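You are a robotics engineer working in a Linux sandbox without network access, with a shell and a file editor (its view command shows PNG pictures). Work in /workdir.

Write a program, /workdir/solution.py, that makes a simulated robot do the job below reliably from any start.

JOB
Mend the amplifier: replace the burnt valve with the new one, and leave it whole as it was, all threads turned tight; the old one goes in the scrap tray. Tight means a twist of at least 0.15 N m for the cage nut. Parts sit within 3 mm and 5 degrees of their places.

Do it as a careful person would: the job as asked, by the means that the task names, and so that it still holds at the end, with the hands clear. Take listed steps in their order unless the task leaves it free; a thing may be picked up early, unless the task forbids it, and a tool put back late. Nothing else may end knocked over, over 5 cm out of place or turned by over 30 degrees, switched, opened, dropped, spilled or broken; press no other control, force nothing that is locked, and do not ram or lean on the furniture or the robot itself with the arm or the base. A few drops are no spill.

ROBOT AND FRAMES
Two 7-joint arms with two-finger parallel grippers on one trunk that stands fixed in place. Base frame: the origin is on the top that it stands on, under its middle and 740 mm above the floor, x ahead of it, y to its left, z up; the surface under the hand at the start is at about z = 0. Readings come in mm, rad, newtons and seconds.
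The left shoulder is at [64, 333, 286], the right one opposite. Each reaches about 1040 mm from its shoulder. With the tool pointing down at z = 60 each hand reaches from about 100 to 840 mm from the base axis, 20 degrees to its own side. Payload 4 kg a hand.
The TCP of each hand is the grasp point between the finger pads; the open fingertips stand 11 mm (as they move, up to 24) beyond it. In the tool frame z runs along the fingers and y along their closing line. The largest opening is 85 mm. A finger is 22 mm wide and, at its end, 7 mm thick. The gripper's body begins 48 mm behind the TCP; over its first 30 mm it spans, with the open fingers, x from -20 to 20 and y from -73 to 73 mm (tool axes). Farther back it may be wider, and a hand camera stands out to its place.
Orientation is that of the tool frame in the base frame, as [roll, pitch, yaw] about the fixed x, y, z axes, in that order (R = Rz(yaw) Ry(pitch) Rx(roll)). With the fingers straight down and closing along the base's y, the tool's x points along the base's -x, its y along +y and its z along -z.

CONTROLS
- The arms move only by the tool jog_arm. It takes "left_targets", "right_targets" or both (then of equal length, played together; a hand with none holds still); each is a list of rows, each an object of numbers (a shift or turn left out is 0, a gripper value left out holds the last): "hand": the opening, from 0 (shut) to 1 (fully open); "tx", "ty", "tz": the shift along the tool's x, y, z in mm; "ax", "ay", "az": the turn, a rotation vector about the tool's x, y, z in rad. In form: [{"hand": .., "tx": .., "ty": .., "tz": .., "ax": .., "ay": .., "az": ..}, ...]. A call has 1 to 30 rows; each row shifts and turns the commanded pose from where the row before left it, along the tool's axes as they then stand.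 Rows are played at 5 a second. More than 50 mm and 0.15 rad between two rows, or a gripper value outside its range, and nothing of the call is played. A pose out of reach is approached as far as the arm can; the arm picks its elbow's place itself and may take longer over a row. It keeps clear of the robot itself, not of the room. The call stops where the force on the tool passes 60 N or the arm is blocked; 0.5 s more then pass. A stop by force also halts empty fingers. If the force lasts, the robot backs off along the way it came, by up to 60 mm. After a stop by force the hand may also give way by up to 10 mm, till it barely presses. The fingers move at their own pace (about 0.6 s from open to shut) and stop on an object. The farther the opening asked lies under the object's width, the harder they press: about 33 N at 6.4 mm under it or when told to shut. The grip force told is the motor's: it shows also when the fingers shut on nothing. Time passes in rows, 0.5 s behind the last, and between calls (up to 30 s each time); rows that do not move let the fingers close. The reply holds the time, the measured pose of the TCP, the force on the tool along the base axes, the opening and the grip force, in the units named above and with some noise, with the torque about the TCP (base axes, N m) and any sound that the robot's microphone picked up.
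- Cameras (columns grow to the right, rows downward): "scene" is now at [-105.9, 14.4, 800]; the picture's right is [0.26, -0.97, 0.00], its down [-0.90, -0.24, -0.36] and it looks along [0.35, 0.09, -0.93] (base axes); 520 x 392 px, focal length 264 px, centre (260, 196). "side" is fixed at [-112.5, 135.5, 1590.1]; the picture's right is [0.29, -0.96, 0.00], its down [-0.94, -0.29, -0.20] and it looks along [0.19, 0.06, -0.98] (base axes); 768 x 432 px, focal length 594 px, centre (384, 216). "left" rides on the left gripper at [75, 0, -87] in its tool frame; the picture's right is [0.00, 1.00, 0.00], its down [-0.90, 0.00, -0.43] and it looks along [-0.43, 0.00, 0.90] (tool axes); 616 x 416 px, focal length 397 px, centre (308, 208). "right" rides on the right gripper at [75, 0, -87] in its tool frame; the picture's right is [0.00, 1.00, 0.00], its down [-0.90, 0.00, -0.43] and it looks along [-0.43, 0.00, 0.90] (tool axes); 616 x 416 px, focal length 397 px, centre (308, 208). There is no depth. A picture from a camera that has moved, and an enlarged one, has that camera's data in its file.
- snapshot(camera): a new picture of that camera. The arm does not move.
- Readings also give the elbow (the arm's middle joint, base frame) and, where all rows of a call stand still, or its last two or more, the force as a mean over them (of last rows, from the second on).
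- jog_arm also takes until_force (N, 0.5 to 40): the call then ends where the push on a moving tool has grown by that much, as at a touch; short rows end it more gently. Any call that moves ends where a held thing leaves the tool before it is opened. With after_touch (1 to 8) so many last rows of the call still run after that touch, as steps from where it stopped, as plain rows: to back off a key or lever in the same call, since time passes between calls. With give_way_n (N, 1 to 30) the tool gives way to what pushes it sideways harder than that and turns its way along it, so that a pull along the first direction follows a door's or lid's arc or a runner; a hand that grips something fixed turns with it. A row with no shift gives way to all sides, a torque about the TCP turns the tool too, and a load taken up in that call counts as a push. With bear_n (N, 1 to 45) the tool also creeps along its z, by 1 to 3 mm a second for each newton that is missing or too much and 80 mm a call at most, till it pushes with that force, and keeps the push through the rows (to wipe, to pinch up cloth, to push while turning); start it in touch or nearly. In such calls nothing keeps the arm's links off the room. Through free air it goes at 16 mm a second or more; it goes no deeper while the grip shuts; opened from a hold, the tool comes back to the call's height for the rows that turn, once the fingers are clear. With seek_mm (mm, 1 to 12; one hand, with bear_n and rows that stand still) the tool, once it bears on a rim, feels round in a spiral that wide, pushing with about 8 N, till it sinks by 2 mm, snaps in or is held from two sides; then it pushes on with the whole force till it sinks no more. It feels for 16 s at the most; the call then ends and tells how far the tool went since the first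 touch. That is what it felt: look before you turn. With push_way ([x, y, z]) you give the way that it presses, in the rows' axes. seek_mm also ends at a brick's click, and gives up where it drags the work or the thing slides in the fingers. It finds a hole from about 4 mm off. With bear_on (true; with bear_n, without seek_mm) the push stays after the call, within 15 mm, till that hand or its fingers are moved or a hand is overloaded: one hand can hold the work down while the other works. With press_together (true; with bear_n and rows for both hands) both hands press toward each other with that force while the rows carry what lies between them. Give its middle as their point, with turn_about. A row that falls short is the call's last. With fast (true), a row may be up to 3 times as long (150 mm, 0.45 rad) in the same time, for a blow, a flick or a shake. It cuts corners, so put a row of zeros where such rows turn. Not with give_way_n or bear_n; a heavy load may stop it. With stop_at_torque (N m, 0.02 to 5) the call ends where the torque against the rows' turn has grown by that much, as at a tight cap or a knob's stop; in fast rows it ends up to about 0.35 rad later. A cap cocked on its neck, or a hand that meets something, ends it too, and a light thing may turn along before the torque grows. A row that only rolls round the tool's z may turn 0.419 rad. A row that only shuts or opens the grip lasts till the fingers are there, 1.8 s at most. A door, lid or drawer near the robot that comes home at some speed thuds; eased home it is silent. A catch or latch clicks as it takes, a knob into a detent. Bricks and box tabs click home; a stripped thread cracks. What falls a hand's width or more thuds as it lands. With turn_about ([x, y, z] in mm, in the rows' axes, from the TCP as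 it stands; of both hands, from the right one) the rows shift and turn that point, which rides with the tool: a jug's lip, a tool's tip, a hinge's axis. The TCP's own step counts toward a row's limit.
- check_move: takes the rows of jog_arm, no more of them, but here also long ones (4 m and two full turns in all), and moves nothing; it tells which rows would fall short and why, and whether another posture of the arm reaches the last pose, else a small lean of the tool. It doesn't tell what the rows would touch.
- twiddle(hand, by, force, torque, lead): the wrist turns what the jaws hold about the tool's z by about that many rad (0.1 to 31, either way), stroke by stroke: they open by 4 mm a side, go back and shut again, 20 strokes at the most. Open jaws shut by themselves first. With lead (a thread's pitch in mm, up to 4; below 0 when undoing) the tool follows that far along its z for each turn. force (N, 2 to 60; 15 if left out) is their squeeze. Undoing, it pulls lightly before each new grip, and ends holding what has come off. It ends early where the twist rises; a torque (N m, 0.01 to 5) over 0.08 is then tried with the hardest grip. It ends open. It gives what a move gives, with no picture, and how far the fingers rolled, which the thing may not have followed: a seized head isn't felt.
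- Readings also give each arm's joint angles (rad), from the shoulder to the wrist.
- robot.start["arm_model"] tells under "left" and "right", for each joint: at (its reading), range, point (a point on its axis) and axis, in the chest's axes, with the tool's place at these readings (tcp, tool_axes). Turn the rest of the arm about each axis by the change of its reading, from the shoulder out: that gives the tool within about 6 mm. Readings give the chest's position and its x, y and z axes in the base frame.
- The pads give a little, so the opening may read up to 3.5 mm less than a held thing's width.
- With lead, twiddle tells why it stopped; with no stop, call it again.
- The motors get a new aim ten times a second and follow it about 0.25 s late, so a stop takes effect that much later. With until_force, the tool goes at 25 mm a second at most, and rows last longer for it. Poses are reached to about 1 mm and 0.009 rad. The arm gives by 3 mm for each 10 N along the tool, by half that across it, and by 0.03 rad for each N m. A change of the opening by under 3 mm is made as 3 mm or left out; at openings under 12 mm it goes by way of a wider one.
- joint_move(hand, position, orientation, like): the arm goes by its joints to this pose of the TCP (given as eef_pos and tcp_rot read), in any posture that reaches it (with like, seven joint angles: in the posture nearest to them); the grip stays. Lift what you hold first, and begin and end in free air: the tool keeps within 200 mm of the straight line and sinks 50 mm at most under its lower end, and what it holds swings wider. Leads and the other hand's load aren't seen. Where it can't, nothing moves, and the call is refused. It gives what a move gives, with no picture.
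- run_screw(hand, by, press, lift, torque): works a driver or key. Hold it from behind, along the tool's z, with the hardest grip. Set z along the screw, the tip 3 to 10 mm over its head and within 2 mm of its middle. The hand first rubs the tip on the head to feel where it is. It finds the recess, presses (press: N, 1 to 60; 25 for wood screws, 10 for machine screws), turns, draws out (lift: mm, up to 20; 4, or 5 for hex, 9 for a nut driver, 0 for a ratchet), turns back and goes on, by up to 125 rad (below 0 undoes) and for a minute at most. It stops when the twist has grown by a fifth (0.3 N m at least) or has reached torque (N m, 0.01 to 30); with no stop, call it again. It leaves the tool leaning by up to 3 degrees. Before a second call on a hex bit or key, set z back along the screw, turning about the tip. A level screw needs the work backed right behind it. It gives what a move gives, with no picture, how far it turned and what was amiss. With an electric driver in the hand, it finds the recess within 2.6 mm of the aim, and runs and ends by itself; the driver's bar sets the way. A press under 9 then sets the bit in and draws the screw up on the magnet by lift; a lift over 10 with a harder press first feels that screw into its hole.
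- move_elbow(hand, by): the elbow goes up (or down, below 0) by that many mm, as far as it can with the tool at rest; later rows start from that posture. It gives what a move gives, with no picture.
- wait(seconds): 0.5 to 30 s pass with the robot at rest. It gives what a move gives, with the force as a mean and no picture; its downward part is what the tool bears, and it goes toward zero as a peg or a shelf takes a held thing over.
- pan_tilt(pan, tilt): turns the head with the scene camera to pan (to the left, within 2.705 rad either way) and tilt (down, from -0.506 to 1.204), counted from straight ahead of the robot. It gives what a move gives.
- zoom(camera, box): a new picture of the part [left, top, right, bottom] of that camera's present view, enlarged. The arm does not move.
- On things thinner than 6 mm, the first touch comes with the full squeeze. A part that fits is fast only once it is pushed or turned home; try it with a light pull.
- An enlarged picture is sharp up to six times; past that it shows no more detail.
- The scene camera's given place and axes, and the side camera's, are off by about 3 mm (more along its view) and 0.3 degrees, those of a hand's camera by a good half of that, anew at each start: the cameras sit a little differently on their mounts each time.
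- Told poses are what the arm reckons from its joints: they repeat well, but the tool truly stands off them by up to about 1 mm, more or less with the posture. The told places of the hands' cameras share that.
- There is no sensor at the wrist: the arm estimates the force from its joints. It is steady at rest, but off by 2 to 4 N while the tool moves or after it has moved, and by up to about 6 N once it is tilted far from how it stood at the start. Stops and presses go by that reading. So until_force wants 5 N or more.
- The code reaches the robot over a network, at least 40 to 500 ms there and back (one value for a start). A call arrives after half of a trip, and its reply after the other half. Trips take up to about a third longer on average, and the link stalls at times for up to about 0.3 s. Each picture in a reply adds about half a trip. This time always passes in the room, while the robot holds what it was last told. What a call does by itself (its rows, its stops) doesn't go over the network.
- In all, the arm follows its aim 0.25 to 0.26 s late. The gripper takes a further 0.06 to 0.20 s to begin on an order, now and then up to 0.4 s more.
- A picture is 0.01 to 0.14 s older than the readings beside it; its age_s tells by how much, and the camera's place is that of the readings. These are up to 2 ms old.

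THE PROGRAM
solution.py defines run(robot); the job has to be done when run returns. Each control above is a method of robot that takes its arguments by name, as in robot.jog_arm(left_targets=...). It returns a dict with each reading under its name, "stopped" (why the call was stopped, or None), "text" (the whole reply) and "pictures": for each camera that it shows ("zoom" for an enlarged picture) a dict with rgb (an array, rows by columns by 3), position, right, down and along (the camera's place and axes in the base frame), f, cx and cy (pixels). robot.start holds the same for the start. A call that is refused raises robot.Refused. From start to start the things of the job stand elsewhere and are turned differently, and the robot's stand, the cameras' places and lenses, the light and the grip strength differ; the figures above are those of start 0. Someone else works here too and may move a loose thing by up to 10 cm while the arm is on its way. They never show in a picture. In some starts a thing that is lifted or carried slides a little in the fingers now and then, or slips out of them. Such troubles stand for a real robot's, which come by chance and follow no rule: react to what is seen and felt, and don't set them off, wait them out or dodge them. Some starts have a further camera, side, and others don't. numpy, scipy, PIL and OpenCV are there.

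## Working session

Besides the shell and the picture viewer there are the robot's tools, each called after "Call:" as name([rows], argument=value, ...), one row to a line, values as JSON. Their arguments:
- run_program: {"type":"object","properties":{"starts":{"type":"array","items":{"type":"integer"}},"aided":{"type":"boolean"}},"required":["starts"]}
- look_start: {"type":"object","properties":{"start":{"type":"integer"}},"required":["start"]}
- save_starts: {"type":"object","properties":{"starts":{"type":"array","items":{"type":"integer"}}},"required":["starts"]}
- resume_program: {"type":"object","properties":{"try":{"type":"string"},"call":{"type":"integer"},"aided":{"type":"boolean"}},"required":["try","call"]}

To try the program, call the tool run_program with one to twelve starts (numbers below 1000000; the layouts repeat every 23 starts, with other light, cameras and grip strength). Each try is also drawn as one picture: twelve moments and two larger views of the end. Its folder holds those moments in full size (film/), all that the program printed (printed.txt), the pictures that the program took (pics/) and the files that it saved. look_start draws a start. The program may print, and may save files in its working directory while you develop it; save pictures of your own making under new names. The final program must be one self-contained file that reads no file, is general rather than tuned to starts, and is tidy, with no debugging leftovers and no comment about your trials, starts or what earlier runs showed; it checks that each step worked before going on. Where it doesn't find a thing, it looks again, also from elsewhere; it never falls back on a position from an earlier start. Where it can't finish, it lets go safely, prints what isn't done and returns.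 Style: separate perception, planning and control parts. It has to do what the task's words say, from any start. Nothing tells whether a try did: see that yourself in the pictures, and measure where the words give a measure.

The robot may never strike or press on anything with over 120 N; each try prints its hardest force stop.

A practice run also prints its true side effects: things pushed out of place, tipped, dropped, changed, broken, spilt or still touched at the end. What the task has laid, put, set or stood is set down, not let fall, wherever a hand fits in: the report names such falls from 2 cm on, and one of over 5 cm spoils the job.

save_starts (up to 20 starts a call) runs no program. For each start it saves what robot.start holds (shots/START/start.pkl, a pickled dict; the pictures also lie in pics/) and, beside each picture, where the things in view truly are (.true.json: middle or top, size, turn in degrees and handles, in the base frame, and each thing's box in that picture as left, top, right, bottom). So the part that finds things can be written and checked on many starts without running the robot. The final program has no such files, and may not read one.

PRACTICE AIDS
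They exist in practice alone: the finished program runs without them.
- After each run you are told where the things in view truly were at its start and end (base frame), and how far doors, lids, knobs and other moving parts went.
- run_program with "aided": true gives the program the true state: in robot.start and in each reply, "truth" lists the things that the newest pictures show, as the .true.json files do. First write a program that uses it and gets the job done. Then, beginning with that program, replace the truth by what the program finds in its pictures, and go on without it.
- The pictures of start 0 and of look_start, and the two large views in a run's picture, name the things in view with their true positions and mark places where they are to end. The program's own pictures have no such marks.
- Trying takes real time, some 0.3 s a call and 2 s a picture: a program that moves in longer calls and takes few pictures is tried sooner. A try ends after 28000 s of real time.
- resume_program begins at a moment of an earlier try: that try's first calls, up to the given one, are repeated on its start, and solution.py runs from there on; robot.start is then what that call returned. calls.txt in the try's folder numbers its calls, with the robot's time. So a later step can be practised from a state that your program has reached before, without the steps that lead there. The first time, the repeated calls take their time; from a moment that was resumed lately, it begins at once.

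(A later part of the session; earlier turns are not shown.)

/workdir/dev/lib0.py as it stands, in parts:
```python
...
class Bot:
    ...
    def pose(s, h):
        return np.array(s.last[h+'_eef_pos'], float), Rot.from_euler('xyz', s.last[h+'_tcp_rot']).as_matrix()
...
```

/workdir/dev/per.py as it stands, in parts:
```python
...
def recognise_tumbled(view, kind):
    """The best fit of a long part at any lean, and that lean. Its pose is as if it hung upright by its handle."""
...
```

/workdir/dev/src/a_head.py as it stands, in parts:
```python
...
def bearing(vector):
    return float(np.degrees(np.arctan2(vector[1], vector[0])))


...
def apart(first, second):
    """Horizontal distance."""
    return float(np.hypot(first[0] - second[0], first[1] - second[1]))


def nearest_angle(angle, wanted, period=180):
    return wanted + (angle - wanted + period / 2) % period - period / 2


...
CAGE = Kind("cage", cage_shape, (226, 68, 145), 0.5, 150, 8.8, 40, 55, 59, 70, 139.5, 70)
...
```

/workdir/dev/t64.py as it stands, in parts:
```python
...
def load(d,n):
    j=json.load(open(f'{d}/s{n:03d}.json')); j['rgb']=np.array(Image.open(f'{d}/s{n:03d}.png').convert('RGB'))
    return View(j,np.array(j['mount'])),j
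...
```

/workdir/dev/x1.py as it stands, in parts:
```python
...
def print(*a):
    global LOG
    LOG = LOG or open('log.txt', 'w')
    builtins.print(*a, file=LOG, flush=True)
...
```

Call:
run_program(starts=[1,2,4,7,8,9,10,11], aided=true)

```text
start 1: the program ran to its end; ended at 742 s after 366 calls; force stops 0; side effects: none; picture: runs/059_start1/film.png
truly, at the start (base frame, mm): amplifier chassis middle [240.0, 167.0, 94.0], turned -93.0 degrees; valve cage middle [197.0, 170.0, 128.0], turned -93.0 degrees; new valve middle [244.0, -89.0, 55.0], turned -171.0 degrees; cage nut middle [203.0, 266.0, 184.0], turned -93.0 degrees; cage nut middle [192.0, 74.0, 184.0], turned -93.0 degrees; burnt valve middle [196.0, 142.0, 102.0], turned -93.0 degrees; scrap tray top [56.0, -156.0, 2.0], turned -108.0 degrees; valve stand middle [249.0, -118.0, 11.0], turned -81.0 degrees
truly, at the end (base frame, mm): amplifier chassis middle [240.0, 167.0, 94.0], turned -93.0 degrees; valve clamp middle [197.0, 170.0, 154.0], turned -93.0 degrees; valve cage middle [484.0, -28.0, 73.0], turned -90.0 degrees; good valve middle [199.0, 198.0, 102.0], turned -93.0 degrees; new valve middle [244.0, -89.0, 55.0], turned -171.0 degrees; clamp cap middle [201.0, 234.0, 155.0], turned -93.0 degrees; clamp cap middle [194.0, 106.0, 155.0], turned -93.0 degrees; cage nut middle [366.0, -200.0, 8.0], turned 92.0 degrees; cage nut middle [471.0, -244.0, 8.0], turned 20.0 degrees; burnt valve middle [196.0, 142.0, 102.0], turned -93.0 degrees; scrap tray top [56.0, -156.0, 2.0], turned -108.0 degrees; valve stand middle [249.0, -118.0, 11.0], turned -81.0 degrees; scrap tray middle [56.0, -156.0, 18.0], turned -108.0 degrees
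drop [317.  85. 179.] [([245.0, 125.0, 168.0], 30)] ok 1
drop [270. 120. 204.] [([461.0, 118.0, 36.0], 90)] ok 2
drop [365.  54. 136.] [([449.0, 59.0, 34.0], 90)] ok 3
drop [317.  86. 179.] [([388.0, 42.0, 73.0], 0)] ok 4

start 2: the program ran to its end; ended at 680 s after 340 calls; force stops 0; side effects: none; picture: runs/059_start2/film.png
truly, at the start (base frame, mm): amplifier chassis middle [229.0, 157.0, 94.0], turned -97.0 degrees; valve cage middle [186.0, 162.0, 128.0], turned -97.0 degrees; new valve middle [313.0, -66.0, 55.0], turned 156.0 degrees; cage nut middle [197.0, 257.0, 184.0], turned -97.0 degrees; cage nut middle [175.0, 67.0, 184.0], turned -97.0 degrees; scrap tray top [137.0, -133.0, 2.0], turned -67.0 degrees; valve stand middle [301.0, -93.0, 11.0], turned -114.0 degrees
truly, at the end (base frame, mm): amplifier chassis middle [229.0, 157.0, 94.0], turned -97.0 degrees; valve clamp middle [186.0, 162.0, 154.0], turned -97.0 degrees; valve cage middle [483.0, -31.0, 73.0], turned -90.0 degrees; good valve middle [190.0, 190.0, 102.0], turned -97.0 degrees; new valve middle [229.0, -10.0, 15.0], turned 123.0 degrees; clamp cap middle [194.0, 226.0, 155.0], turned -97.0 degrees; cage nut middle [329.0, -224.0, 8.0], turned 90.0 degrees; cage nut middle [476.0, -244.0, 8.0], turned 20.0 degrees; burnt valve middle [183.0, 134.0, 102.0], turned -97.0 degrees; scrap tray top [137.0, -133.0, 2.0], turned -67.0 degrees; valve stand middle [301.0, -93.0, 11.0], turned -114.0 degrees; scrap tray middle [137.0, -133.0, 18.0], turned -67.0 degrees; amplifier leaflet middle [490.0, 528.0, 133.0], turned -91.0 degrees
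drop [311.  81. 138.] [([232.0, 106.0, 168.0], 31)] ok 1
own slip ok 2
drop [361.  50. 136.] [([411.0, 55.0, 34.0], 90)] ok 3
drop [310.  81. 136.] [([390.0, 81.0, 73.0], 0)] ok 4

start 4: the program crashed; ended at 524 s after 198 calls; force stops 0; side effects: amp cage is still touched; picture: runs/059_start4/film.png
truly, at the start (base frame, mm): amplifier chassis middle [236.0, 142.0, 94.0], turned -86.0 degrees; valve cage middle [193.0, 139.0, 128.0], turned -86.0 degrees; good valve middle [191.0, 167.0, 102.0], turned -86.0 degrees; new valve middle [208.0, -51.0, 55.0], turned -142.0 degrees; cage nut middle [186.0, 235.0, 184.0], turned -86.0 degrees; cage nut middle [200.0, 43.0, 184.0], turned -86.0 degrees; burnt valve middle [195.0, 111.0, 102.0], turned -86.0 degrees; scrap tray top [40.0, -165.0, 2.0], turned -66.0 degrees; amplifier leaflet middle [479.0, 481.0, 133.0], turned -89.0 degrees; valve stand middle [226.0, -74.0, 11.0], turned -52.0 degrees
truly, at the end (base frame, mm): amplifier chassis middle [236.0, 142.0, 94.0], turned -86.0 degrees; valve clamp middle [193.0, 139.0, 154.0], turned -86.0 degrees; valve cage middle [482.0, -90.0, 58.0], turned 0.0 degrees; good valve middle [191.0, 167.0, 102.0], turned -86.0 degrees; new valve middle [208.0, -51.0, 55.0], turned -142.0 degrees; clamp cap middle [189.0, 203.0, 155.0], turned -86.0 degrees; cage nut middle [367.0, -198.0, 8.0], turned 90.0 degrees; cage nut middle [470.0, -244.0, 8.0], turned 17.0 degrees; burnt valve middle [195.0, 111.0, 102.0], turned -86.0 degrees; scrap tray top [40.0, -165.0, 2.0], turned -66.0 degrees; valve stand middle [226.0, -74.0, 11.0], turned -52.0 degrees; amplifier leaflet middle [479.0, 481.0, 133.0], turned -89.0 degrees
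drop [388.  26. 135.] [([401.0, 55.0, 82.0], 96)] FAILED 1 the cage could not be set down [([267.0, -398.0, 60.0], 67)]
Traceback (most recent call last):
  File "solution.py", line 1938, in run
    try: _run(_Robot(robot))
         ~~~~^^^^^^^^^^^^^^^
  File "solution.py", line 1972, in _test
    job.withdraw()
    ~~~~~~~~~~~~^^
  File "solution.py", line 1924, in g
    try: r = f(*a, **k)
             ~^^^^^^^^^
  File "solution.py", line 1835, in withdraw
    self.set_down(self.held)
    ~~~~~~~~~~~~~^^^^^^^^^^^
  File "solution.py", line 1924, in g
    try: r = f(*a, **k)
             ~^^^^^^^^^
  File "solution.py", line 1568, in set_down
    raise Unfinished(f"the {thing.kind.name} could not be set down")
<run_path>.Unfinished: the cage could not be set down

start 7: the program ran to its end; ended at 981 s after 340 calls; force stops 0; side effects: none; picture: runs/059_start7/film.png
truly, at the start (base frame, mm): amplifier chassis middle [181.0, 73.0, 94.0], turned -92.0 degrees; valve cage middle [138.0, 75.0, 128.0], turned -92.0 degrees; good valve middle [139.0, 103.0, 102.0], turned -92.0 degrees; new valve middle [208.0, -220.0, 55.0], turned 165.0 degrees; cage nut middle [141.0, 171.0, 184.0], turned -92.0 degrees; cage nut middle [135.0, -21.0, 184.0], turned -92.0 degrees; burnt valve middle [137.0, 47.0, 102.0], turned -92.0 degrees; scrap tray top [30.0, -180.0, 2.0], turned -93.0 degrees; amplifier leaflet middle [414.0, 362.0, 133.0], turned -93.0 degrees
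truly, at the end (base frame, mm): amplifier chassis middle [181.0, 73.0, 94.0], turned -92.0 degrees; valve clamp middle [138.0, 75.0, 154.0], turned -91.0 degrees; valve cage middle [340.0, 13.0, 58.0], turned -88.0 degrees; good valve middle [139.0, 103.0, 102.0], turned -92.0 degrees; new valve middle [208.0, -220.0, 55.0], turned 165.0 degrees; clamp cap middle [140.0, 139.0, 155.0], turned -92.0 degrees; cage nut middle [361.0, -203.0, 8.0], turned 126.0 degrees; cage nut middle [469.0, -243.0, 8.0], turned 20.0 degrees; burnt valve middle [137.0, 47.0, 102.0], turned -92.0 degrees; scrap tray top [30.0, -180.0, 2.0], turned -93.0 degrees; valve stand middle [200.0, -249.0, 11.0], turned -105.0 degrees; scrap tray middle [30.0, -180.0, 18.0], turned -93.0 degrees; amplifier leaflet middle [414.0, 364.0, 133.0], turned -93.0 degrees
drop [280.  31. 136.] [([187.0, 34.0, 169.0], 30)] ok 1
drop [223.  48. 205.] [([367.0, 44.0, 36.0], 90)] FAILED 2 the cage was not found [([340.0, 13.0, 58.0], 133)]

start 8: the program ran to its end; ended at 670 s after 353 calls; force stops 0; side effects: none; picture: runs/059_start8/film.png
truly, at the start (base frame, mm): amplifier chassis middle [182.0, 115.0, 94.0], turned -98.0 degrees; valve cage middle [139.0, 121.0, 128.0], turned -98.0 degrees; new valve middle [249.0, -175.0, 55.0], turned -175.0 degrees; cage nut middle [152.0, 217.0, 184.0], turned -98.0 degrees; cage nut middle [126.0, 26.0, 184.0], turned -98.0 degrees; scrap tray top [75.0, -175.0, 2.0], turned -98.0 degrees
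truly, at the end (base frame, mm): amplifier chassis middle [181.0, 115.0, 94.0], turned -98.0 degrees; valve clamp middle [139.0, 121.0, 154.0], turned -98.0 degrees; valve cage middle [484.0, -28.0, 73.0], turned -90.0 degrees; good valve middle [143.0, 149.0, 102.0], turned -98.0 degrees; new valve middle [249.0, -175.0, 55.0], turned -175.0 degrees; clamp cap middle [148.0, 185.0, 155.0], turned -98.0 degrees; clamp cap middle [130.0, 58.0, 155.0], turned -98.0 degrees; cage nut middle [369.0, -200.0, 8.0], turned 89.0 degrees; cage nut middle [471.0, -243.0, 8.0], turned 19.0 degrees; burnt valve middle [135.0, 94.0, 102.0], turned -98.0 degrees; scrap tray top [75.0, -175.0, 2.0], turned -98.0 degrees; valve stand middle [251.0, -205.0, 11.0], turned -85.0 degrees; scrap tray middle [75.0, -175.0, 18.0], turned -98.0 degrees; amplifier leaflet middle [454.0, 482.0, 133.0], turned -84.0 degrees
drop [299.  51. 136.] [([397.0, 50.0, 34.0], 90)] ok 1
drop [246.  73. 179.] [([378.0, 91.0, 34.0], 90)] ok 2
drop [406.   5.  52.] [([353.0, 30.0, 73.0], 0)] ok 3
drop [273.  62. 164.] [([344.0, 26.0, 73.0], 0)] ok 4

start 9: the program ran to its end; ended at 797 s after 371 calls; force stops 0; side effects: none; picture: runs/059_start9/film.png
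truly, at the start (base frame, mm): amplifier chassis middle [200.0, 134.0, 94.0], turned -91.0 degrees; valve cage middle [157.0, 135.0, 128.0], turned -91.0 degrees; new valve middle [338.0, -61.0, 55.0], turned 180.0 degrees; cage nut middle [159.0, 231.0, 184.0], turned -91.0 degrees; cage nut middle [155.0, 39.0, 184.0], turned -91.0 degrees; scrap tray top [53.0, -153.0, 2.0], turned -82.0 degrees; valve stand middle [338.0, -91.0, 11.0], turned -90.0 degrees
truly, at the end (base frame, mm): amplifier chassis middle [200.0, 134.0, 94.0], turned -91.0 degrees; valve clamp middle [157.0, 134.0, 154.0], turned -91.0 degrees; valve cage middle [431.0, 22.0, 34.0], turned -82.0 degrees; good valve middle [158.0, 163.0, 102.0], turned -91.0 degrees; new valve middle [207.0, -177.0, 15.0], turned 75.0 degrees; clamp cap middle [158.0, 199.0, 155.0], turned -91.0 degrees; clamp cap middle [156.0, 71.0, 155.0], turned -91.0 degrees; cage nut middle [336.0, -224.0, 8.0], turned 90.0 degrees; cage nut middle [471.0, -246.0, 8.0], turned 18.0 degrees; burnt valve middle [157.0, 107.0, 102.0], turned -91.0 degrees; scrap tray top [53.0, -153.0, 2.0], turned -82.0 degrees; valve stand middle [330.0, -90.0, 11.0], turned -89.0 degrees; scrap tray middle [53.0, -153.0, 18.0], turned -82.0 degrees; amplifier leaflet middle [444.0, 459.0, 133.0], turned -81.0 degrees
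drop [311.  58. 135.] [([527.0, -74.0, 34.0], 90)] ok 1
drop [360.  33. 136.] [([397.0, -6.0, 73.0], 0)] ok 2
drop [285.  70. 166.] [([207.0, 89.0, 168.0], 30)] ok 3
drop [233.  96. 203.] [([421.0, 15.0, 44.0], 102)] FAILED 4 the right arm did not get through: stopped in row 8 (right hand): the held thing left the tool; the commanded pose is now the measured one [([431.0, 22.0, 34.0], 90)]

start 10: the program ran to its end; ended at 825 s after 339 calls; force stops 0; side effects: amp cage was dropped, not set down; picture: runs/059_start10/film.png
truly, at the start (base frame, mm): amplifier chassis middle [219.0, 125.0, 94.0], turned -98.0 degrees; valve cage middle [176.0, 131.0, 128.0], turned -98.0 degrees; good valve middle [180.0, 159.0, 102.0], turned -98.0 degrees; new valve middle [280.0, -125.0, 55.0], turned 171.0 degrees; cage nut middle [189.0, 226.0, 184.0], turned -98.0 degrees; cage nut middle [164.0, 36.0, 184.0], turned -98.0 degrees; burnt valve middle [173.0, 103.0, 102.0], turned -98.0 degrees; scrap tray top [135.0, -132.0, 2.0], turned -104.0 degrees; valve stand middle [276.0, -155.0, 11.0], turned -99.0 degrees; amplifier leaflet middle [499.0, 396.0, 133.0], turned -92.0 degrees; scrap tray middle [135.0, -132.0, 18.0], turned -104.0 degrees
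truly, at the end (base frame, mm): amplifier chassis middle [219.0, 125.0, 94.0], turned -98.0 degrees; valve clamp middle [176.0, 130.0, 154.0], turned -98.0 degrees; valve cage middle [485.0, -31.0, 73.0], turned -90.0 degrees; good valve middle [180.0, 159.0, 102.0], turned -98.0 degrees; new valve middle [280.0, -125.0, 55.0], turned 171.0 degrees; clamp cap middle [185.0, 194.0, 155.0], turned -98.0 degrees; clamp cap middle [168.0, 67.0, 155.0], turned -98.0 degrees; cage nut middle [475.0, -315.0, 8.0], turned 91.0 degrees; cage nut middle [469.0, -243.0, 8.0], turned 20.0 degrees; burnt valve middle [173.0, 103.0, 102.0], turned -98.0 degrees; scrap tray top [135.0, -132.0, 2.0], turned -104.0 degrees; valve stand middle [276.0, -155.0, 11.0], turned -99.0 degrees; scrap tray middle [135.0, -132.0, 18.0], turned -104.0 degrees
drop [304.  63. 140.] [([219.0, 63.0, 167.0], 30)] ok 1
drop [330.  50. 136.] [([387.0, 17.0, 73.0], 0)] ok 2
drop [407.  10.  95.] [([355.0, 34.0, 73.0], 0)] ok 3
drop [254.  91. 205.] [([399.0, 67.0, 34.0], 90)] ok 4

start 11: the program ran to its end; ended at 731 s after 394 calls; force stops 0; side effects: none; picture: runs/059_start11/film.png
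truly, at the start (base frame, mm): amplifier chassis middle [189.0, 136.0, 94.0], turned -92.0 degrees; valve cage middle [146.0, 138.0, 128.0], turned -92.0 degrees; new valve middle [266.0, -85.0, 55.0], turned 161.0 degrees; cage nut middle [149.0, 234.0, 184.0], turned -92.0 degrees; cage nut middle [143.0, 42.0, 184.0], turned -92.0 degrees; scrap tray top [66.0, -156.0, 2.0], turned -108.0 degrees; valve stand middle [256.0, -113.0, 11.0], turned -109.0 degrees
truly, at the end (base frame, mm): amplifier chassis middle [189.0, 136.0, 94.0], turned -92.0 degrees; valve clamp middle [146.0, 138.0, 154.0], turned -92.0 degrees; valve cage middle [485.0, -33.0, 73.0], turned 90.0 degrees; good valve middle [147.0, 166.0, 102.0], turned -92.0 degrees; new valve middle [266.0, -85.0, 55.0], turned 161.0 degrees; cage nut middle [366.0, -201.0, 8.0], turned 90.0 degrees; cage nut middle [470.0, -245.0, 8.0], turned 19.0 degrees; burnt valve middle [145.0, 110.0, 102.0], turned -92.0 degrees; scrap tray top [66.0, -156.0, 2.0], turned -108.0 degrees; valve stand middle [256.0, -113.0, 11.0], turned -109.0 degrees; amplifier leaflet middle [408.0, 533.0, 133.0], turned -76.0 degrees; scrap tray middle [66.0, -156.0, 18.0], turned -108.0 degrees
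drop [433.  -4.  40.] [([380.0, 16.0, 73.0], 0)] ok 1
drop [251.  87. 205.] [([377.0, 71.0, 34.0], 90)] ok 2
own slip ok 3
drop [329.  49. 136.] [([397.0, 49.0, 73.0], 0)] ok 4
```

```bash
cd /workdir/runs && f() { sed -E 's/ q=\[[^]]*\]//; s/np.float64//g; s/([0-9]\.[0-9])[0-9]{2,}/\1/g' | cut -c1-$1; }; echo == 4; sed -n '/TEST drop/,$p' 059_start4/log.txt | grep -v "check_move\|^FIT\|^CALL find\|snapshot" | f 170 | sed -n '4,34p'; echo == 7; tac 059_start7/log.txt | sed '/TEST drop/q' | tac | grep -v "check_move\|^FIT\|^CALL find\|snapshot" | f 170 | sed -n '4,36p'
```

```text
== 4
  #139 [341.9] pan_tilt 0['pan', 'tilt'] p=[387.4  25.7 285.4] F=[-1.6  1.9 -0.1] Mz=0.06 w=30.4 g=0.1  
CALL note_drop (<cage [486.2 -29.2   0.   90.2] lean=0>)
CALL pick_up (<cage [387.7  25.8   0.   90.2] lean=None>)
  #141 [343.5] jog_arm 5 p=[387.3  51.2 290.7] F=[-1.4  0.2 -1.1] Mz=-0.11 w=85.1 g=0.1  
CALL sightings (<cage [387.7  25.8   0.   90.2] lean=None>)
REC pic23 cage -> [468.8  56.1 -64.  -88.9] s=0.91 m=73 lean=(-0.2, -95.9) truth-fit=[-67.8  -1.1 104. ] tilt 96
RET sightings (([468.8  56.1 -64.  -88.9] s=0.91, (-0.20, -95.99))) 
CALL identify (<cage [468.8  56.1 -64.  -88.9] lean=(-0.2, -95.9)>)
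  #144 [353.3] jog_arm 6 p=[469.   55.6 256.2] F=[-1.  -0.1  0.2] Mz=-0.04 w=85.1 g=0.1  
REC pic24 cage -> [468.2  53.3 -87.  -89.1] s=0.87 m=66 lean=(1.2, -95.0) truth-fit=[-67.2   1.7 127. ] tilt 96
RET identify True 
CALL reach_for (<cage [468.2  53.3 -87.  -89.1] lean=(1.2, -95.0)>, ())
  #147 [359.1] jog_arm 16 p=[468.1  54.4 249.9] F=[ 0.4 -0.2  0.7] Mz=0.03 w=85.1 g=0.0  
  #148 [360.3] jog_arm 3 p=[468.3  53.1 250.1] F=[-0.5  0.3  0.7] Mz=-0.07 w=85.1 g=0.0  
  #149 [367.2] jog_arm 16['until_force'] p=[468.5  52.6  91.5] F=[-1.1  0.2  0.2] Mz=0.13 w=85.1 g=0.1  
RET reach_for Grasp[ 0.9  0.  70.  85.  59.8  0.   0.   3.3] 
  #150 [368.4] jog_arm 3 p=[468.3  53.7  87.8] F=[1.  1.1 2. ] Mz=0.17 w=85.1 g=0.2  
  #151 [370.4] jog_arm 7['until_force'] p=[470.3  53.5  58.1] F=[ 3.5 -0.1  2.8] Mz=0.17 w=85.1 g=0.2  
  #152 [371.6] jog_arm 3 p=[470.1  53.2  57.5] F=[6.6 0.6 3.9] Mz=0.35 w=85.1 g=0.1  
  #153 [372.8] jog_arm 3 p=[469.8  52.9  57.6] F=[8.3 1.  3.8] Mz=0.25 w=85.1 g=0.1  
  #154 [373.9] jog_arm 3 p=[469.7  52.9  57.6] F=[9.6 0.  5. ] Mz=0.29 w=85.1 g=0.1  
CALL take_hold (<cage [468.2  53.3 -87.  -89.1] lean=(1.2, -95.0)>, 70)
  #155 [375.6] jog_arm 1 p=[470.2  55.1  58.8] F=[8.1 5.  3.6] Mz=-0.6 w=69.2 g=37.8  
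RET take_hold True held=[468.2  53.3 -87.  -89.1] lever=[-2.   1.8  6.3]
  #156 [377.8] jog_arm 1 p=[470.2  55.1  58.6] F=[-1.2  0.8 -1.6] Mz=0.1 w=69.2 g=19.5  
  #157 [381.1] jog_arm 14 p=[464.   54.1 171.7] F=[-1.2 -0.2 -5.5] Mz=-0.04 w=69.2 g=19.5  
CALL set_right (<cage [468.2  53.3 -87.  -89.1] lean=0>, <cage [468.2  53.3 -87.  -89.1] lean=(1.2, -95.0)>, Grasp[ 0.9  0.  70.  85.  59
CALL set_down (<cage [468.2  53.3 -87.  -89.1] lean=0>, 0)
  #159 [383.5] jog_arm 7 p=[487.5 -27.9 175.6] F=[-0.6  1.6 -1.8] Mz=0.09 w=69.2 g=19.7  
HELD cage d=[0.2 0.  3.  0. ] -> [485.7 -29.7  32.8 -89.8] s=0.14 truth-fit=[-64.7   1.7  77.2] tilt 69
  #161 [390.4] jog_arm 30['until_force'] p=[487.8 -28.2  87.1] F=[-0.7  0.2 -1.5] Mz=0.12 w=69.2 g=19.8  
== 7
  #255 [702.7] pan_tilt 0['pan', 'tilt'] p=[223.4  48.6 354.7] F=[-1.1 -0.9 -0.4] Mz=-0.07 w=29.5 g=0.0  
CALL note_drop (<cage [480.3 -29.3   0.   90. ] lean=0>)
CALL pick_up (<cage [223.2  48.5   0.   90. ] lean=None>)
  #257 [705.5] jog_arm 6 p=[223.2  73.7 289.6] F=[-2.  -2.3  1.8] Mz=0.02 w=85.2 g=0.0  
CALL sightings (<cage [223.2  48.5   0.   90. ] lean=None>)
RET sightings (([328.8   0.5   0.    4. ] s=0.52, 0)) 
CALL identify (<cage [328.8   0.5   0.    4. ] lean=0>)
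  #260 [719.9] jog_arm 15 p=[329.1   0.2 240.9] F=[-0.1 -3.8  2.3] Mz=0.1 w=85.2 g=0.1  
REC pic48 cage -> [ 333.1  124.9  -79.4 -177.3] s=0.70 m=36 lean=(2.5, 91.1) truth-fit=[ 33.9 -80.9  79.4] tilt 90
RET identify True 
CALL reach_for (<cage [ 333.1  124.9  -79.4 -177.3] lean=(2.5, 91.1)>, ())
  #263 [730.5] jog_arm 17 p=[332.5 124.  248.7] F=[-1.9 -2.4  2.3] Mz=-0.02 w=85.2 g=0.0  
  #264 [732.1] jog_arm 3 p=[332.8 123.8 249.9] F=[-1.9 -2.4  2.1] Mz=-0.01 w=85.2 g=0.0  
  #265 [739.2] jog_arm 16['until_force'] p=[333.2 124.1 100. ] F=[-0.4 -1.3  3.7] Mz=0.06 w=85.2 g=0.0  
RET reach_for Grasp[ 92.7  12.   70.   85.   -5.4   0.    0.  -63.4] 
  #266 [740.9] jog_arm 3 p=[333.8 123.6  94.5] F=[-0.9 -2.2  3.3] Mz=0.04 w=85.2 g=0.0  
  #267 [742.5] jog_arm 3 p=[332.8 123.6  94.6] F=[-0.2 -2.1  3.3] Mz=0.11 w=85.2 g=0.1  
  #268 [744.5] jog_arm 7['until_force'] p=[333.1 123.5  83.5] F=[-1.7 -4.6  4.4] Mz=-0.04 w=85.2 g=0.4 stopped in row 5 (right hand): the force on the tool changed by as 
  #269 [746.3] jog_arm 7['until_force'] p=[333.1 123.8  83.6] F=[-1.1 -3.6  4.7] Mz=-0.05 w=85.2 g=0.4 stopped in row 3 (right hand): the force on the tool changed by as 
  #270 [748.3] jog_arm 5 p=[332.6 124.5 143.5] F=[-1.  -1.   2.6] Mz=-0.01 w=85.2 g=0.0  
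  #272 [751.7] jog_arm 9 p=[333.  150.2 289.7] F=[-2.2 -2.3  1.7] Mz=0.16 w=85.2 g=0.0  
CALL sightings (<cage [ 333.1  124.9  -79.4 -177.3] lean=(2.5, 91.1)>)
REC pic49 cage -> [ 434.6   50.4 -102.1  -86.3] s=0.74 m=56 lean=(2.3, -88.1) truth-fit=[-67.6  -6.4 102.1] tilt 90
RET sightings (([ 434.6   50.4 -102.1  -86.3] s=0.74, (2.37, -88.17))) 
CALL identify (<cage [ 434.6   50.4 -102.1  -86.3] lean=(2.3, -88.1)>)
  #275 [763.9] jog_arm 8 p=[434.6  49.6 218.2] F=[-1.5 -2.   2.4] Mz=0.15 w=85.2 g=0.0  
REC pic50 cage -> [ 433.2   41.9 -124.9  -86.3] s=0.93 m=93 lean=(0.4, -88.8) truth-fit=[-66.2   2.1 124.9] tilt 90
RET identify True 
CALL reach_for (<cage [ 433.2   41.9 -124.9  -86.3] lean=(0.4, -88.8)>, ())
  #278 [772.8] jog_arm 16 p=[433.4  41.9 250. ] F=[-0.6 -1.6  2.3] Mz=0.07 w=85.2 g=0.0  
  #279 [781.6] jog_arm 20['until_force'] p=[433.5  41.6  54.2] F=[-1.8 -2.5  4.5] Mz=0.15 w=85.2 g=0.1  
RET reach_for Grasp[ 3.7  0.  70.  85.  70.   0.   0.   3.4] 
  #280 [783.2] jog_arm 3 p=[433.7  42.2  48.9] F=[-0.5 -2.   2.3] Mz=0.07 w=85.2 g=0.0  
```

```bash
cd /workdir/runs && f() { sed -E 's/ q=\[[^]]*\]//; s/np.float64//g; s/([0-9]\.[0-9])[0-9]{2,}/\1/g' | cut -c1-$1; }; echo == 9; tac 059_start9/log.txt | sed '/TEST drop/q' | tac | grep -v "check_move\|^FIT\|^CALL find\|snapshot" | f 190 | tail -22; echo == 10; grep "TEST drop\|^HELD cage\|RET reach" 059_start10/log.txt | f 150; cat 059_start10/printed.txt | tail -3; ls 059_start10 | grep -v "^s[0-9]"
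```

```text
== 9
  #360 [770.2] jog_arm 6['until_force'] p=[486.5  17.1  47. ] F=[ 1.7 -1.9  1.2] Mz=-0.01 w=85.2 g=0.1  
CALL take_hold (<cage [486.   17.1 -96.7 -89.4] lean=(-0.0, -89.6)>, 70)
  #361 [772.0] jog_arm 1 p=[486.7  16.7  47.5] F=[ 0.6 -1.4  0.7] Mz=-0.03 w=70.1 g=37.4  
RET take_hold True held=[486.   17.1 -96.7 -89.4] lever=[-0.7 -0.4  4.7]
  #362 [773.3] jog_arm 1 p=[486.9  16.7  47.4] F=[ 0.9 -1.4  0.4] Mz=-0.07 w=70.1 g=19.5  
  #363 [775.4] jog_arm 15 p=[486.   17.  123.9] F=[ 1.8 -0.3 -1.9] Mz=-0.02 w=67.9 g=0.0 stopped in row 8 (right hand): the held thing left the tool; the commanded pose is now the measured o
  #364 [776.6] wait 0['seconds'] p=[486.1  17.  123.9] F=[ 2.1  0.4 -0.6] Mz=-0.04 w=67.9 g=0.1  
RAISE pick_up Unfinished the right arm did not get through: stopped in row 8 (right hand): the held thing left the tool; the commanded pose is now the measured one
TEST failed
CALL withdraw ()
CALL choose_spot (<cage [486.   17.1 -96.7 -89.4] lean=(-0.0, -89.6)>)
RET choose_spot  held=[485.4  17.4 -20.3 -89.5] lever=[-0.7 -0.4  4.7]
CALL set_down (<cage [486.   17.1 -96.7 -89.4] lean=(-0.0, -89.6)>)
  #365 [782.7] jog_arm 26 p=[400.1 110.8 173.9] F=[ 1.3 -0.2  1. ] Mz=0.02 w=67.9 g=0.1  
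HELD cage d=[ -1.1   0.  -12.2   0. ] -> [398.6 110.1  17.5   0.2] s=0.32 truth-fit=[ 32.4 -88.1 -17.5] tilt 90
  #367 [789.7] jog_arm 30['until_force'] p=[400.3 110.5  84.6] F=[ 1.  -0.5  2.3] Mz=0.04 w=67.9 g=0.1  
  #368 [790.9] jog_arm 15['until_force'] p=[400.8 110.9  84.4] F=[-0.1 -0.9  2.1] Mz=0.02 w=67.9 g=1.1 stopped in row 3 (right hand): the force on the tool changed by as much as was asked; t
  #369 [791.9] jog_arm 1 p=[400.8 110.9  84.2] F=[ 0.  -0.6  1.4] Mz=0.02 w=80.3 g=0.0  
  #370 [793.5] jog_arm 5 p=[400.2 111.1 124.4] F=[ 0.4 -1.2  1.4] Mz=-0.03 w=80.0 g=0.0  
RET set_down True 
  #371 [797.4] jog_arm 16 p=[ 300.3 -150.4  330. ] F=[ 0.1 -0.8  0. ] Mz=-0.04 w=85.2 g=0.0  
END 797.4 mount [ 0.3 -0.3  5.8] [ 0.6 -0.2 -0. ] amp [156.5 134.3   0.   88.8]
== 10
HELD cage nut d=[-0.2 -0.  -1.2  0. ] -> [ 469.5 -243.5   28.1  177.5] s=0.89 truth-fit=[-0.5  0.5  0.9] tilt 0
HELD cage nut d=[ 0.4 -0.  -0.7  0. ] -> [ 475.4 -314.2   29.4   74.4] s=0.92 truth-fit=[-0.4  0.2  0.6] tilt 0
HELD cage d=[ 0.   0.  -1.9  0.2] -> [484.6 -30.3  28.2  90.1] s=0.73 truth-fit=[-0.6 -0.7  0.8] tilt 0
RET reach_for Grasp[90.   0.   8.8 40.  72.6  0.   0.  12. ] 
TEST drop at [253.4  90.6 206.2  90.3] outward 1
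RET reach_for Grasp[179.7   0.   70.   85.   25.8   0.    0.    3.3] 
HELD cage d=[-0.3  0.  -6.9 -0.1] -> [484.5 -29.8  22.9 269.6] s=0.19 truth-fit=[6.5 3.8 2.1] tilt 6
RET reach_for Grasp[86.4  0.   8.8 40.  69.5  0.   0.  11.9] 
HELD cage d=[ 0.3 -0.  -0.7 -0. ] -> [485.1 -30.1  29.3  90.1] s=0.67 truth-fit=[-0.1 -1.9  0.7] tilt 0
RET reach_for Grasp[90.   0.   8.8 40.  71.9  0.   0.  12. ] 
TEST drop at [381.1  23.2 135.9  90.1] outward 0
RET reach_for Grasp[87.4  0.   8.8 40.  63.8  0.   0.  11.9] 
HELD cage d=[ 0.1 -0.  -1.4 -0.1] -> [485.9 -29.4  28.9  90.2] s=0.65 truth-fit=[ 0.1 -1.6  1.1] tilt 0
RET reach_for Grasp[90.   0.   8.8 40.  71.1  0.   0.  12. ] 
TEST drop at [355.4  36.2 135.5  90.4] outward 1
RET reach_for Grasp[89.4  0.   8.8 40.  32.   0.   0.  12. ] 
HELD cage d=[-0.1 -0.  -0.9  0.1] -> [484.3 -30.4  29.   90.1] s=0.78 truth-fit=[-0.3 -0.6  1. ] tilt 0
RET reach_for Grasp[90.1  0.   8.8 40.  72.4  0.   0.  12. ] 
TEST drop at [304.5  63.9 138.7  90. ] outward 0
RET reach_for Grasp[175.8   0.   70.   85.   66.1   0.    0.    3.4] 
HELD cage d=[-6.4  0.  -1.1  0.2] -> [478.6 -29.8  28.5 270. ] s=0.69 truth-fit=[-1.6 -0.2  1.5] tilt 1
RET reach_for Grasp[90.   0.   8.8 40.  79.1  0.   0.  12. ] 
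HELD cage d=[ 0.2 -0.  -0.6  0. ] -> [485.1 -30.1  28.9  89.6] s=0.70 truth-fit=[-0.1 -0.9  1.1] tilt 0
drop [330.  50. 136.] [([387.0, 17.0, 73.0], 0)] ok 2
drop [407.  10.  95.] [([355.0, 34.0, 73.0], 0)] ok 3
drop [254.  91. 205.] [([399.0, 67.0, 34.0], 90)] ok 4
calls.txt
film
film.png
log.txt
pics
printed.txt
solution.py
```

```bash
cd /workdir/runs && f() { sed -E 's/ q=\[[^]]*\]//; s/np.float64//g; s/([0-9]\.[0-9])[0-9]{2,}/\1/g' | cut -c1-$1; }; echo == 10; grep -A4 "TEST drop" 059_start10/log.txt | grep -v pan_tilt | f 260 | sed -E 's/F=.*w=/w=/'; grep -B2 "RET set_down" 059_start10/log.txt | grep -v "^--\|RET" | awk 'NR%2==1' | f 60 | tr '\n' ' '; echo; for s in 1 8 11; do echo $s; grep -A1 "TEST drop" 059_start$s/log.txt | grep "#" | f 300 | sed -E 's/F=.*w=/w=/' | cut -c1-200; done; echo == 4; sed -n '/#161 /,/#166 /p' 059_start4/log.txt | f 150; python3 - <<'EOF'
import json
j=json.load(open('/workdir/runs/059_start4/s024.json')); print([t for t in j['truth'] if 'cage'==t['name'][-4:]])
EOF
```

```text
== 10
TEST drop at [253.4  90.6 206.2  90.3] outward 1
  #143 [420.6] jog_arm 4 p=[303.9  63.4 288.6] w=30.2 g=0.1  ['heard: thud']
  #144 [423.0] wait 0['seconds'] p=[303.7  63.5 288.9] w=30.2 g=0.1  
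CALL note_drop (<cage [484.2 -28.8  -0.   89.9] lean=0>)
--
TEST drop at [381.1  23.2 135.9  90.1] outward 0
  #210 [565.5] jog_arm 3 p=[329.8  50.4 286. ] w=30.2 g=0.1  ['heard: thud']
  #211 [568.0] wait 0['seconds'] p=[330.1  50.2 286.2] w=30.2 g=0.0  
CALL note_drop (<cage [485.  -30.5  -0.   90.1] lean=0>)
--
TEST drop at [355.4  36.2 135.5  90.4] outward 1
  #250 [640.6] jog_arm 4 p=[406.8   9.6 244.7] w=30.2 g=0.0  ['heard: thud']
  #251 [643.1] wait 0['seconds'] p=[406.4  10.  245.1] w=30.2 g=0.0  
CALL note_drop (<cage [485.8 -29.3  -0.   90.1] lean=0>)
--
TEST drop at [304.5  63.9 138.7  90. ] outward 0
  #291 [715.8] jog_arm 4 p=[252.6  90.3 355.4] w=30.2 g=0.0  
  #292 [718.2] wait 0['seconds'] p=[253.1  90.2 355. ] w=30.2 g=0.0  
CALL note_drop (<cage [484.7 -29.8  -0.   90. ] lean=0>)
  #60 [188.8] jog_arm 1 p=[ 469.3 -243.    26.8] F=[ 1.7 -1.   #102 [340.0] jog_arm 1 p=[ 474.9 -315.5   26.5] F=[ 1.3 -1   #123 [386.4] jog_arm 1 p=[484.6 -29.5 150.7] F=[ 1.3 -2.5    #170 [495.6] jog_arm 1 p=[484.4 -28.5 145.3] F=[-0.6 -3.6    #192 [536.5] jog_arm 1 p=[484.9 -29.9 149.6] F=[ 0.9 -3.3    #234 [611.6] jog_arm 1 p=[485.4 -29.4 150.2] F=[ 0.2 -1.8    #275 [689.2] jog_arm 1 p=[484.1 -31.  149.5] F=[ 0.1 -2.5    #318 [786.1] jog_arm 1 p=[485.2 -29.8 143.6] F=[ 1.  -2.1    #337 [819.0] jog_arm 1 p=[485.  -29.7 151.2] F=[ 0.7 -2.7  
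1
  #148 [363.1] jog_arm 3 p=[317.5  85.3 329.8] w=30.5 g=0.0  
  #203 [446.9] jog_arm 3 p=[270.1 120.1 353.7] w=30.5 g=0.1  
  #274 [589.2] jog_arm 4 p=[365.4  54.2 285.6] w=30.5 g=0.2  
  #340 [698.9] jog_arm 4 p=[316.9  86.8 328.7] w=30.5 g=0.0  
8
  #153 [363.0] jog_arm 4 p=[299.1  50.4 286.3] w=30.4 g=0.0  
  #216 [458.6] jog_arm 4 p=[245.3  73.  328.5] w=30.0 g=0.0  
  #283 [573.2] jog_arm 5 p=[405.    6.1 201.1] w=30.4 g=0.1  ['heard: thud']
  #325 [628.3] jog_arm 4 p=[271.2  62.9 314.5] w=30.4 g=0.1  ['heard: thud']
11
  #146 [358.4] jog_arm 5 p=[433.5  -4.1 189.6] w=30.2 g=0.0  ['heard: thud']
  #238 [497.9] jog_arm 5 p=[250.9  86.7 355.3] w=30.2 g=0.1  
  #371 [693.6] jog_arm 3 p=[328.9  51.7 286. ] w=30.2 g=0.1  ['heard: thud']
== 4
  #161 [390.4] jog_arm 30['until_force'] p=[487.8 -28.2  87.1] F=[-0.7  0.2 -1.5] Mz=0.12 w=69.2 g=19.8  
  #162 [394.2] jog_arm 16['until_force'] p=[487.4 -27.9  40.7] F=[-1.1  1.3 -0.6] Mz=0.16 w=69.2 g=19.8  
  #163 [395.8] jog_arm 5 p=[488.1 -27.3  70.2] F=[-1.3  0.3 -4.6] Mz=-0.12 w=69.2 g=19.6  
CALL choose_spot (<cage [468.2  53.3 -87.  -89.1] lean=0>)
RET choose_spot  held=[486.1 -29.1 -75.6 -89.8] lever=[-2.   1.8  6.3]
  #164 [400.6] jog_arm 20 p=[ 332.8 -398.3  176.4] F=[-0.3  0.5 -2.1] Mz=0.12 w=69.2 g=19.6  
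  #165 snapshot {'camera': 'right'} pic 26
FIT locate_height pic26 cage_shape (12, 4) d=[-0.3 -0.  -6.3  0. ] -> [ 330.5 -400.1   24.3  -89.8] s=0.17 truth-fit=[-63.5   1.1  84.7] tilt 68
HELD cage d=[-0.3 -0.  -6.3  0. ] -> [ 330.5 -400.1   24.3  -89.8] s=0.17 truth-fit=[-63.5   1.1  84.7] tilt 68
  #166 [407.5] jog_arm 30['until_force'] p=[ 332.9 -397.9   87.3] F=[-0.6  1.8 -3.1] Mz=0.15 w=69.2 g=19.1  
[{'name': 'valve cage', 'centre': [401.0, 55.0, 82.0], 'size': [226.0, 68.0, 145.0], 'yaw': -89.0, 'tilt': 96, 'foot_top_z': [40.0, 124.0]}]
```

```bash
cd /workdir/dev && cat > t76.py <<'EOF'
from t64 import *
import glob,pickle
from multiprocessing import Pool
np.set_printoptions(precision=1,suppress=True,linewidth=200)
def job(a):
    d,n=a; v,j=load(d,n); t=[t for t in j['truth'] if t['name']=='valve cage' and 'centre' in t][0]
    fit,lean=recognise_tumbled(v,CAGE)
    hz=t['centre'][2]+67*np.cos(np.radians(t['tilt'])); R=np.array(j['R']); yaw=bearing(R[:,0])
    return dict(d=d,n=n,tilt=t['tilt'],hz=hz,err=fit.pose[2]+139.5-hz,sup=fit.support,merit=fit.merit,rel=abs(nearest_angle(yaw-t['yaw'],0)),yerr=abs(nearest_angle(fit.pose[3]-t['yaw'],0)),off=(fit.pose[:2]-np.array(j['tcp'][:2]))@R[:2,:2],h=j['tcp'][2]-hz,lean=lean)
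if __name__=='__main__':
    todo=[]
    for d in sorted(glob.glob('/workdir/runs/0[45]*')):
        for f in sorted(glob.glob(d+'/s[0-9][0-9][0-9].json')):
            j=json.load(open(f))
            t=[t for t in j['truth'] if t['name']=='valve cage' and 'centre' in t]
            if t and t[0]['tilt']>20 and j['width']>80 and j['f']<420 and j['f']>330 and apart(t[0]['centre'],j['tcp'])<170: todo.append((d,int(f[-8:-5])))
    print(len(todo))
    with Pool(6) as p: R=p.map(job,todo)
    pickle.dump(R,open('tum.pkl','wb'))
    for r in sorted(R,key=lambda r:r['rel']//30*1000+r['h']):
        if r['sup']>0.68: print(r['d'][-12:],r['n'],'tilt',r['tilt'],'rel %3.0f h %3.0f'%(r['rel'],r['h']),'off',r['off'],'err %5.1f yerr %2.0f sup %.2f'%(r['err'],r['yerr'],r['sup']))
EOF
nproc; time python3 t76.py
```

```text
2
190
s/059_start1 23 tilt 30 rel   3 h  63 off [  10.4 -104.6] err   2.4 yerr  0 sup 0.81
s/059_start9 47 tilt 30 rel   5 h  64 off [ -21.6 -124.3] err -20.4 yerr  8 sup 0.69
s/059_start9 51 tilt 30 rel   5 h  64 off [-26.6   0.1] err -10.9 yerr  1 sup 0.75
s/059_start7 33 tilt 30 rel   4 h  73 off [-22.7 -36.5] err  -0.6 yerr  0 sup 0.85
s/059_start9 49 tilt 30 rel   5 h  73 off [ 27.6 -17. ] err  -7.4 yerr  0 sup 0.84
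s/058_start2 25 tilt 30 rel   0 h  73 off [52.4  7.6] err  -5.1 yerr  0 sup 0.87
/045_start14 19 tilt 30 rel   5 h  73 off [ 38.5 -17.6] err  -3.7 yerr  0 sup 0.86
s/058_start7 31 tilt 30 rel   4 h  74 off [-31.8 -35.9] err  -0.3 yerr  0 sup 0.91
s/043_start3 19 tilt 30 rel   5 h  74 off [55.1  1.4] err  -6.6 yerr  0 sup 0.77
s/059_start2 25 tilt 31 rel   1 h  74 off [49.9  9.3] err  -1.6 yerr  0 sup 0.92
/059_start10 25 tilt 30 rel   0 h  75 off [ 6.8 -3.8] err  -3.7 yerr  0 sup 0.84
s/058_start1 28 tilt 30 rel   4 h  75 off [54.4 22.4] err  -0.1 yerr  1 sup 0.85
s/059_start7 34 tilt 30 rel   1 h  87 off [-2.5  0.5] err  -1.5 yerr  0 sup 0.86
s/043_start3 20 tilt 30 rel   0 h  87 off [-1.1 -0.1] err  -4.5 yerr  0 sup 0.79
s/059_start1 24 tilt 30 rel   0 h  88 off [-2.  -0.5] err  -0.6 yerr  0 sup 0.84
s/059_start2 26 tilt 31 rel   0 h  88 off [-0.8 -0.4] err  -1.9 yerr  0 sup 0.88
/045_start14 20 tilt 30 rel   1 h  88 off [-1.   0.2] err  -3.0 yerr  0 sup 0.84
s/059_start9 50 tilt 30 rel   0 h  88 off [-3.4  1.5] err -15.1 yerr  0 sup 0.76
s/058_start2 26 tilt 30 rel   0 h  88 off [-1.1  0.5] err  -3.2 yerr  0 sup 0.87
s/058_start7 32 tilt 30 rel   0 h  88 off [0.6 0.1] err  -0.5 yerr  0 sup 0.89
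s/059_start9 52 tilt 30 rel   0 h  88 off [5.4 0.1] err  -3.8 yerr  0 sup 0.88
/059_start10 26 tilt 30 rel   0 h  89 off [-0.8  0.7] err  -3.6 yerr  0 sup 0.88
s/058_start1 29 tilt 30 rel   1 h  89 off [-0.9 -0.9] err   0.2 yerr  1 sup 0.89
s/059_start9 26 tilt 90 rel   2 h 172 off [ 0.9 -9.1] err  -1.5 yerr  0 sup 0.92
s/059_start9 70 tilt 102 rel   1 h 178 off [2.5 0.3] err  12.8 yerr  0 sup 0.68
s/058_start0 40 tilt 90 rel   0 h 179 off [-1.6  0.5] err  -2.3 yerr  0 sup 0.76
/045_start10 81 tilt 90 rel   0 h 179 off [ 1.  -0.9] err  -0.4 yerr  0 sup 0.83
s/043_start0 18 tilt 90 rel   0 h 180 off [-0.6 -0.6] err  -1.8 yerr  0 sup 0.74
s/059_start1 52 tilt 90 rel   0 h 180 off [ 1. -0.] err   1.0 yerr  0 sup 0.74
057_start237 2 tilt 79 rel   0 h 180 off [ 0.3 -0.1] err  -2.7 yerr  0 sup 0.77
s/058_start5 34 tilt 79 rel   0 h 180 off [0.2 1.3] err   3.0 yerr  0 sup 0.76
s/045_start2 28 tilt 102 rel   0 h 180 off [11.4  0.6] err  25.8 yerr  0 sup 0.74
s/043_start2 18 tilt 90 rel   0 h 180 off [ 1.  -0.7] err  -0.3 yerr  0 sup 0.88
s/059_start4 24 tilt 96 rel   0 h 181 off [-2.3 -0.8] err -22.5 yerr  0 sup 0.87
s/059_start1 40 tilt 90 rel   0 h 182 off [-0.4  2.1] err  -0.0 yerr  0 sup 0.73
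s/058_start4 24 tilt 97 rel   0 h 182 off [-6.3 -0.6] err -16.4 yerr  0 sup 0.85
s/059_start2 50 tilt 90 rel   0 h 182 off [ 0.5 -1.7] err  -1.1 yerr  1 sup 0.76
s/059_start7 50 tilt 90 rel   0 h 182 off [-7.6 -1.9] err -21.4 yerr  0 sup 0.93
s/059_start8 24 tilt 90 rel   0 h 185 off [-1.9 -0.1] err   1.5 yerr  0 sup 0.78
s/059_start8 37 tilt 90 rel   0 h 207 off [-27.9 -94.3] err  -1.4 yerr  0 sup 0.78
/059_start10 59 tilt 90 rel   0 h 207 off [-34.1 115.4] err  -2.0 yerr  0 sup 0.85
s/045_start2 26 tilt 101 rel  10 h 209 off [-23.1 -88.5] err  17.6 yerr  0 sup 0.75
/045_start11 60 tilt 103 rel  15 h 210 off [ -3.8 -76.7] err  -0.0 yerr  0 sup 0.88
s/059_start4 23 tilt 96 rel   1 h 216 off [ 4.7 81.5] err   0.5 yerr  0 sup 0.91
s/058_start4 23 tilt 97 rel   1 h 217 off [ 5.3 83.1] err   1.2 yerr  0 sup 0.82
057_start237 1 tilt 79 rel   9 h 230 off [ -18.9 -186.2] err  -1.8 yerr  0 sup 0.81
s/059_start7 49 tilt 90 rel   4 h 254 off [-99.9 101.6] err   1.4 yerr  0 sup 0.74
/045_start13 17 tilt 90 rel  12 h 255 off [-34.   72.6] err  -2.6 yerr  0 sup 0.79
s/059_start2 49 tilt 90 rel   8 h 255 off [-12.1 117. ] err   0.6 yerr  0 sup 0.77
s/043_start6 17 tilt 90 rel   1 h 256 off [ 46.4 172.1] err   0.2 yerr  0 sup 0.76
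/059_start11 46 tilt 90 rel   0 h 256 off [-41.  193.9] err  -3.6 yerr  0 sup 0.70
s/059_start8 23 tilt 90 rel   9 h 256 off [-16.3 162.5] err   3.9 yerr  0 sup 0.81
s/058_start5 45 tilt 90 rel   3 h 256 off [ -1.  151.1] err   2.2 yerr  1 sup 0.69
s/045_start0 17 tilt 90 rel   8 h 256 off [  5.6 183. ] err  -1.4 yerr  0 sup 0.71
s/059_start1 51 tilt 90 rel  20 h 256 off [-41.7 146.7] err  -0.3 yerr  0 sup 0.80
s/058_start5 62 tilt 90 rel  11 h 256 off [-42.6 111.1] err  -1.3 yerr  0 sup 0.93
s/043_start0 17 tilt 90 rel  10 h 256 off [29.5 75.1] err  -1.0 yerr  0 sup 0.81
s/045_start2 27 tilt 102 rel  18 h 261 off [-40.3 -14.8] err   0.1 yerr  0 sup 0.75
s/059_start1 39 tilt 90 rel   4 h 264 off [14.1 76.4] err   0.6 yerr  0 sup 0.83
s/058_start0 39 tilt 90 rel   8 h 266 off [-89.1 -23.2] err  -1.8 yerr  0 sup 0.84
s/043_start6 19 tilt 90 rel   1 h 267 off [-29.6 142.5] err   0.8 yerr  0 sup 0.78
/045_start10 80 tilt 90 rel  13 h 267 off [-70.6  62.8] err  -1.1 yerr  0 sup 0.75
s/059_start9 69 tilt 102 rel   1 h 270 off [-95.2  35.7] err  -2.8 yerr  0 sup 0.86
s/058_start5 33 tilt 79 rel  31 h 230 off [-24.8 -34. ] err  -1.2 yerr  0 sup 0.79
/045_start11 45 tilt 103 rel  32 h 261 off [-22.5   3.1] err  17.6 yerr  1 sup 0.73
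/045_start11 38 tilt 103 rel  32 h 261 off [-23.9   3.1] err  16.4 yerr  0 sup 0.77
/045_start11 49 tilt 103 rel  38 h 261 off [-22.8  -7. ] err  -5.1 yerr  0 sup 0.84
/045_start11 42 tilt 103 rel  38 h 262 off [-24.3  -6.7] err  -5.2 yerr  0 sup 0.86
/045_start11 53 tilt 103 rel  32 h 272 off [ 34.8 -20.8] err  15.4 yerr  0 sup 0.83
/045_start11 35 tilt 103 rel  32 h 272 off [ 39.3 -17.8] err  17.3 yerr  0 sup 0.80
/045_start14 18 tilt 30 rel  75 h  64 off [-137.2  -50.7] err -18.3 yerr  1 sup 0.71
s/043_start3 18 tilt 30 rel  75 h  64 off [-135.2  -53. ] err -23.8 yerr  4 sup 0.70
s/058_start1 27 tilt 30 rel  74 h  65 off [-138.6  -62.3] err -19.0 yerr 10 sup 0.70
/040_start42 1 tilt 90 rel  90 h  85 off [-0.2 -5.9] err   1.7 yerr  1 sup 0.86
/041_start42 1 tilt 90 rel  90 h  86 off [-2.4  9.7] err  -4.9 yerr  2 sup 0.87
/045_start11 44 tilt 103 rel  90 h 175 off [-2.5 -1.7] err -10.3 yerr  1 sup 0.73
/059_start11 48 tilt 90 rel  89 h 176 off [-2.4 -0.2] err  -2.7 yerr  0 sup 0.70
/045_start13 19 tilt 90 rel  90 h 178 off [-2.2 -0.3] err  -3.3 yerr  0 sup 0.85
s/045_start0 19 tilt 90 rel  89 h 179 off [-0.2 -0.4] err  -0.4 yerr  0 sup 0.79
s/058_start5 64 tilt 90 rel  90 h 180 off [22.3 -3.5] err   0.9 yerr  0 sup 0.84
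s/058_start5 47 tilt 90 rel  89 h 183 off [ 1.6 -0.1] err   0.7 yerr  0 sup 0.84
/045_start11 37 tilt 103 rel  90 h 198 off [-6.   5.6] err -10.4 yerr  0 sup 0.72
s/059_start7 48 tilt 90 rel  90 h 205 off [  12.8 -124.1] err  24.1 yerr 89 sup 0.70
s/058_start0 24 tilt 90 rel  90 h 206 off [-107.6   -8.3] err  -2.3 yerr  0 sup 0.72
real	2m9.699s
user	4m6.131s
sys	0m1.477s
```

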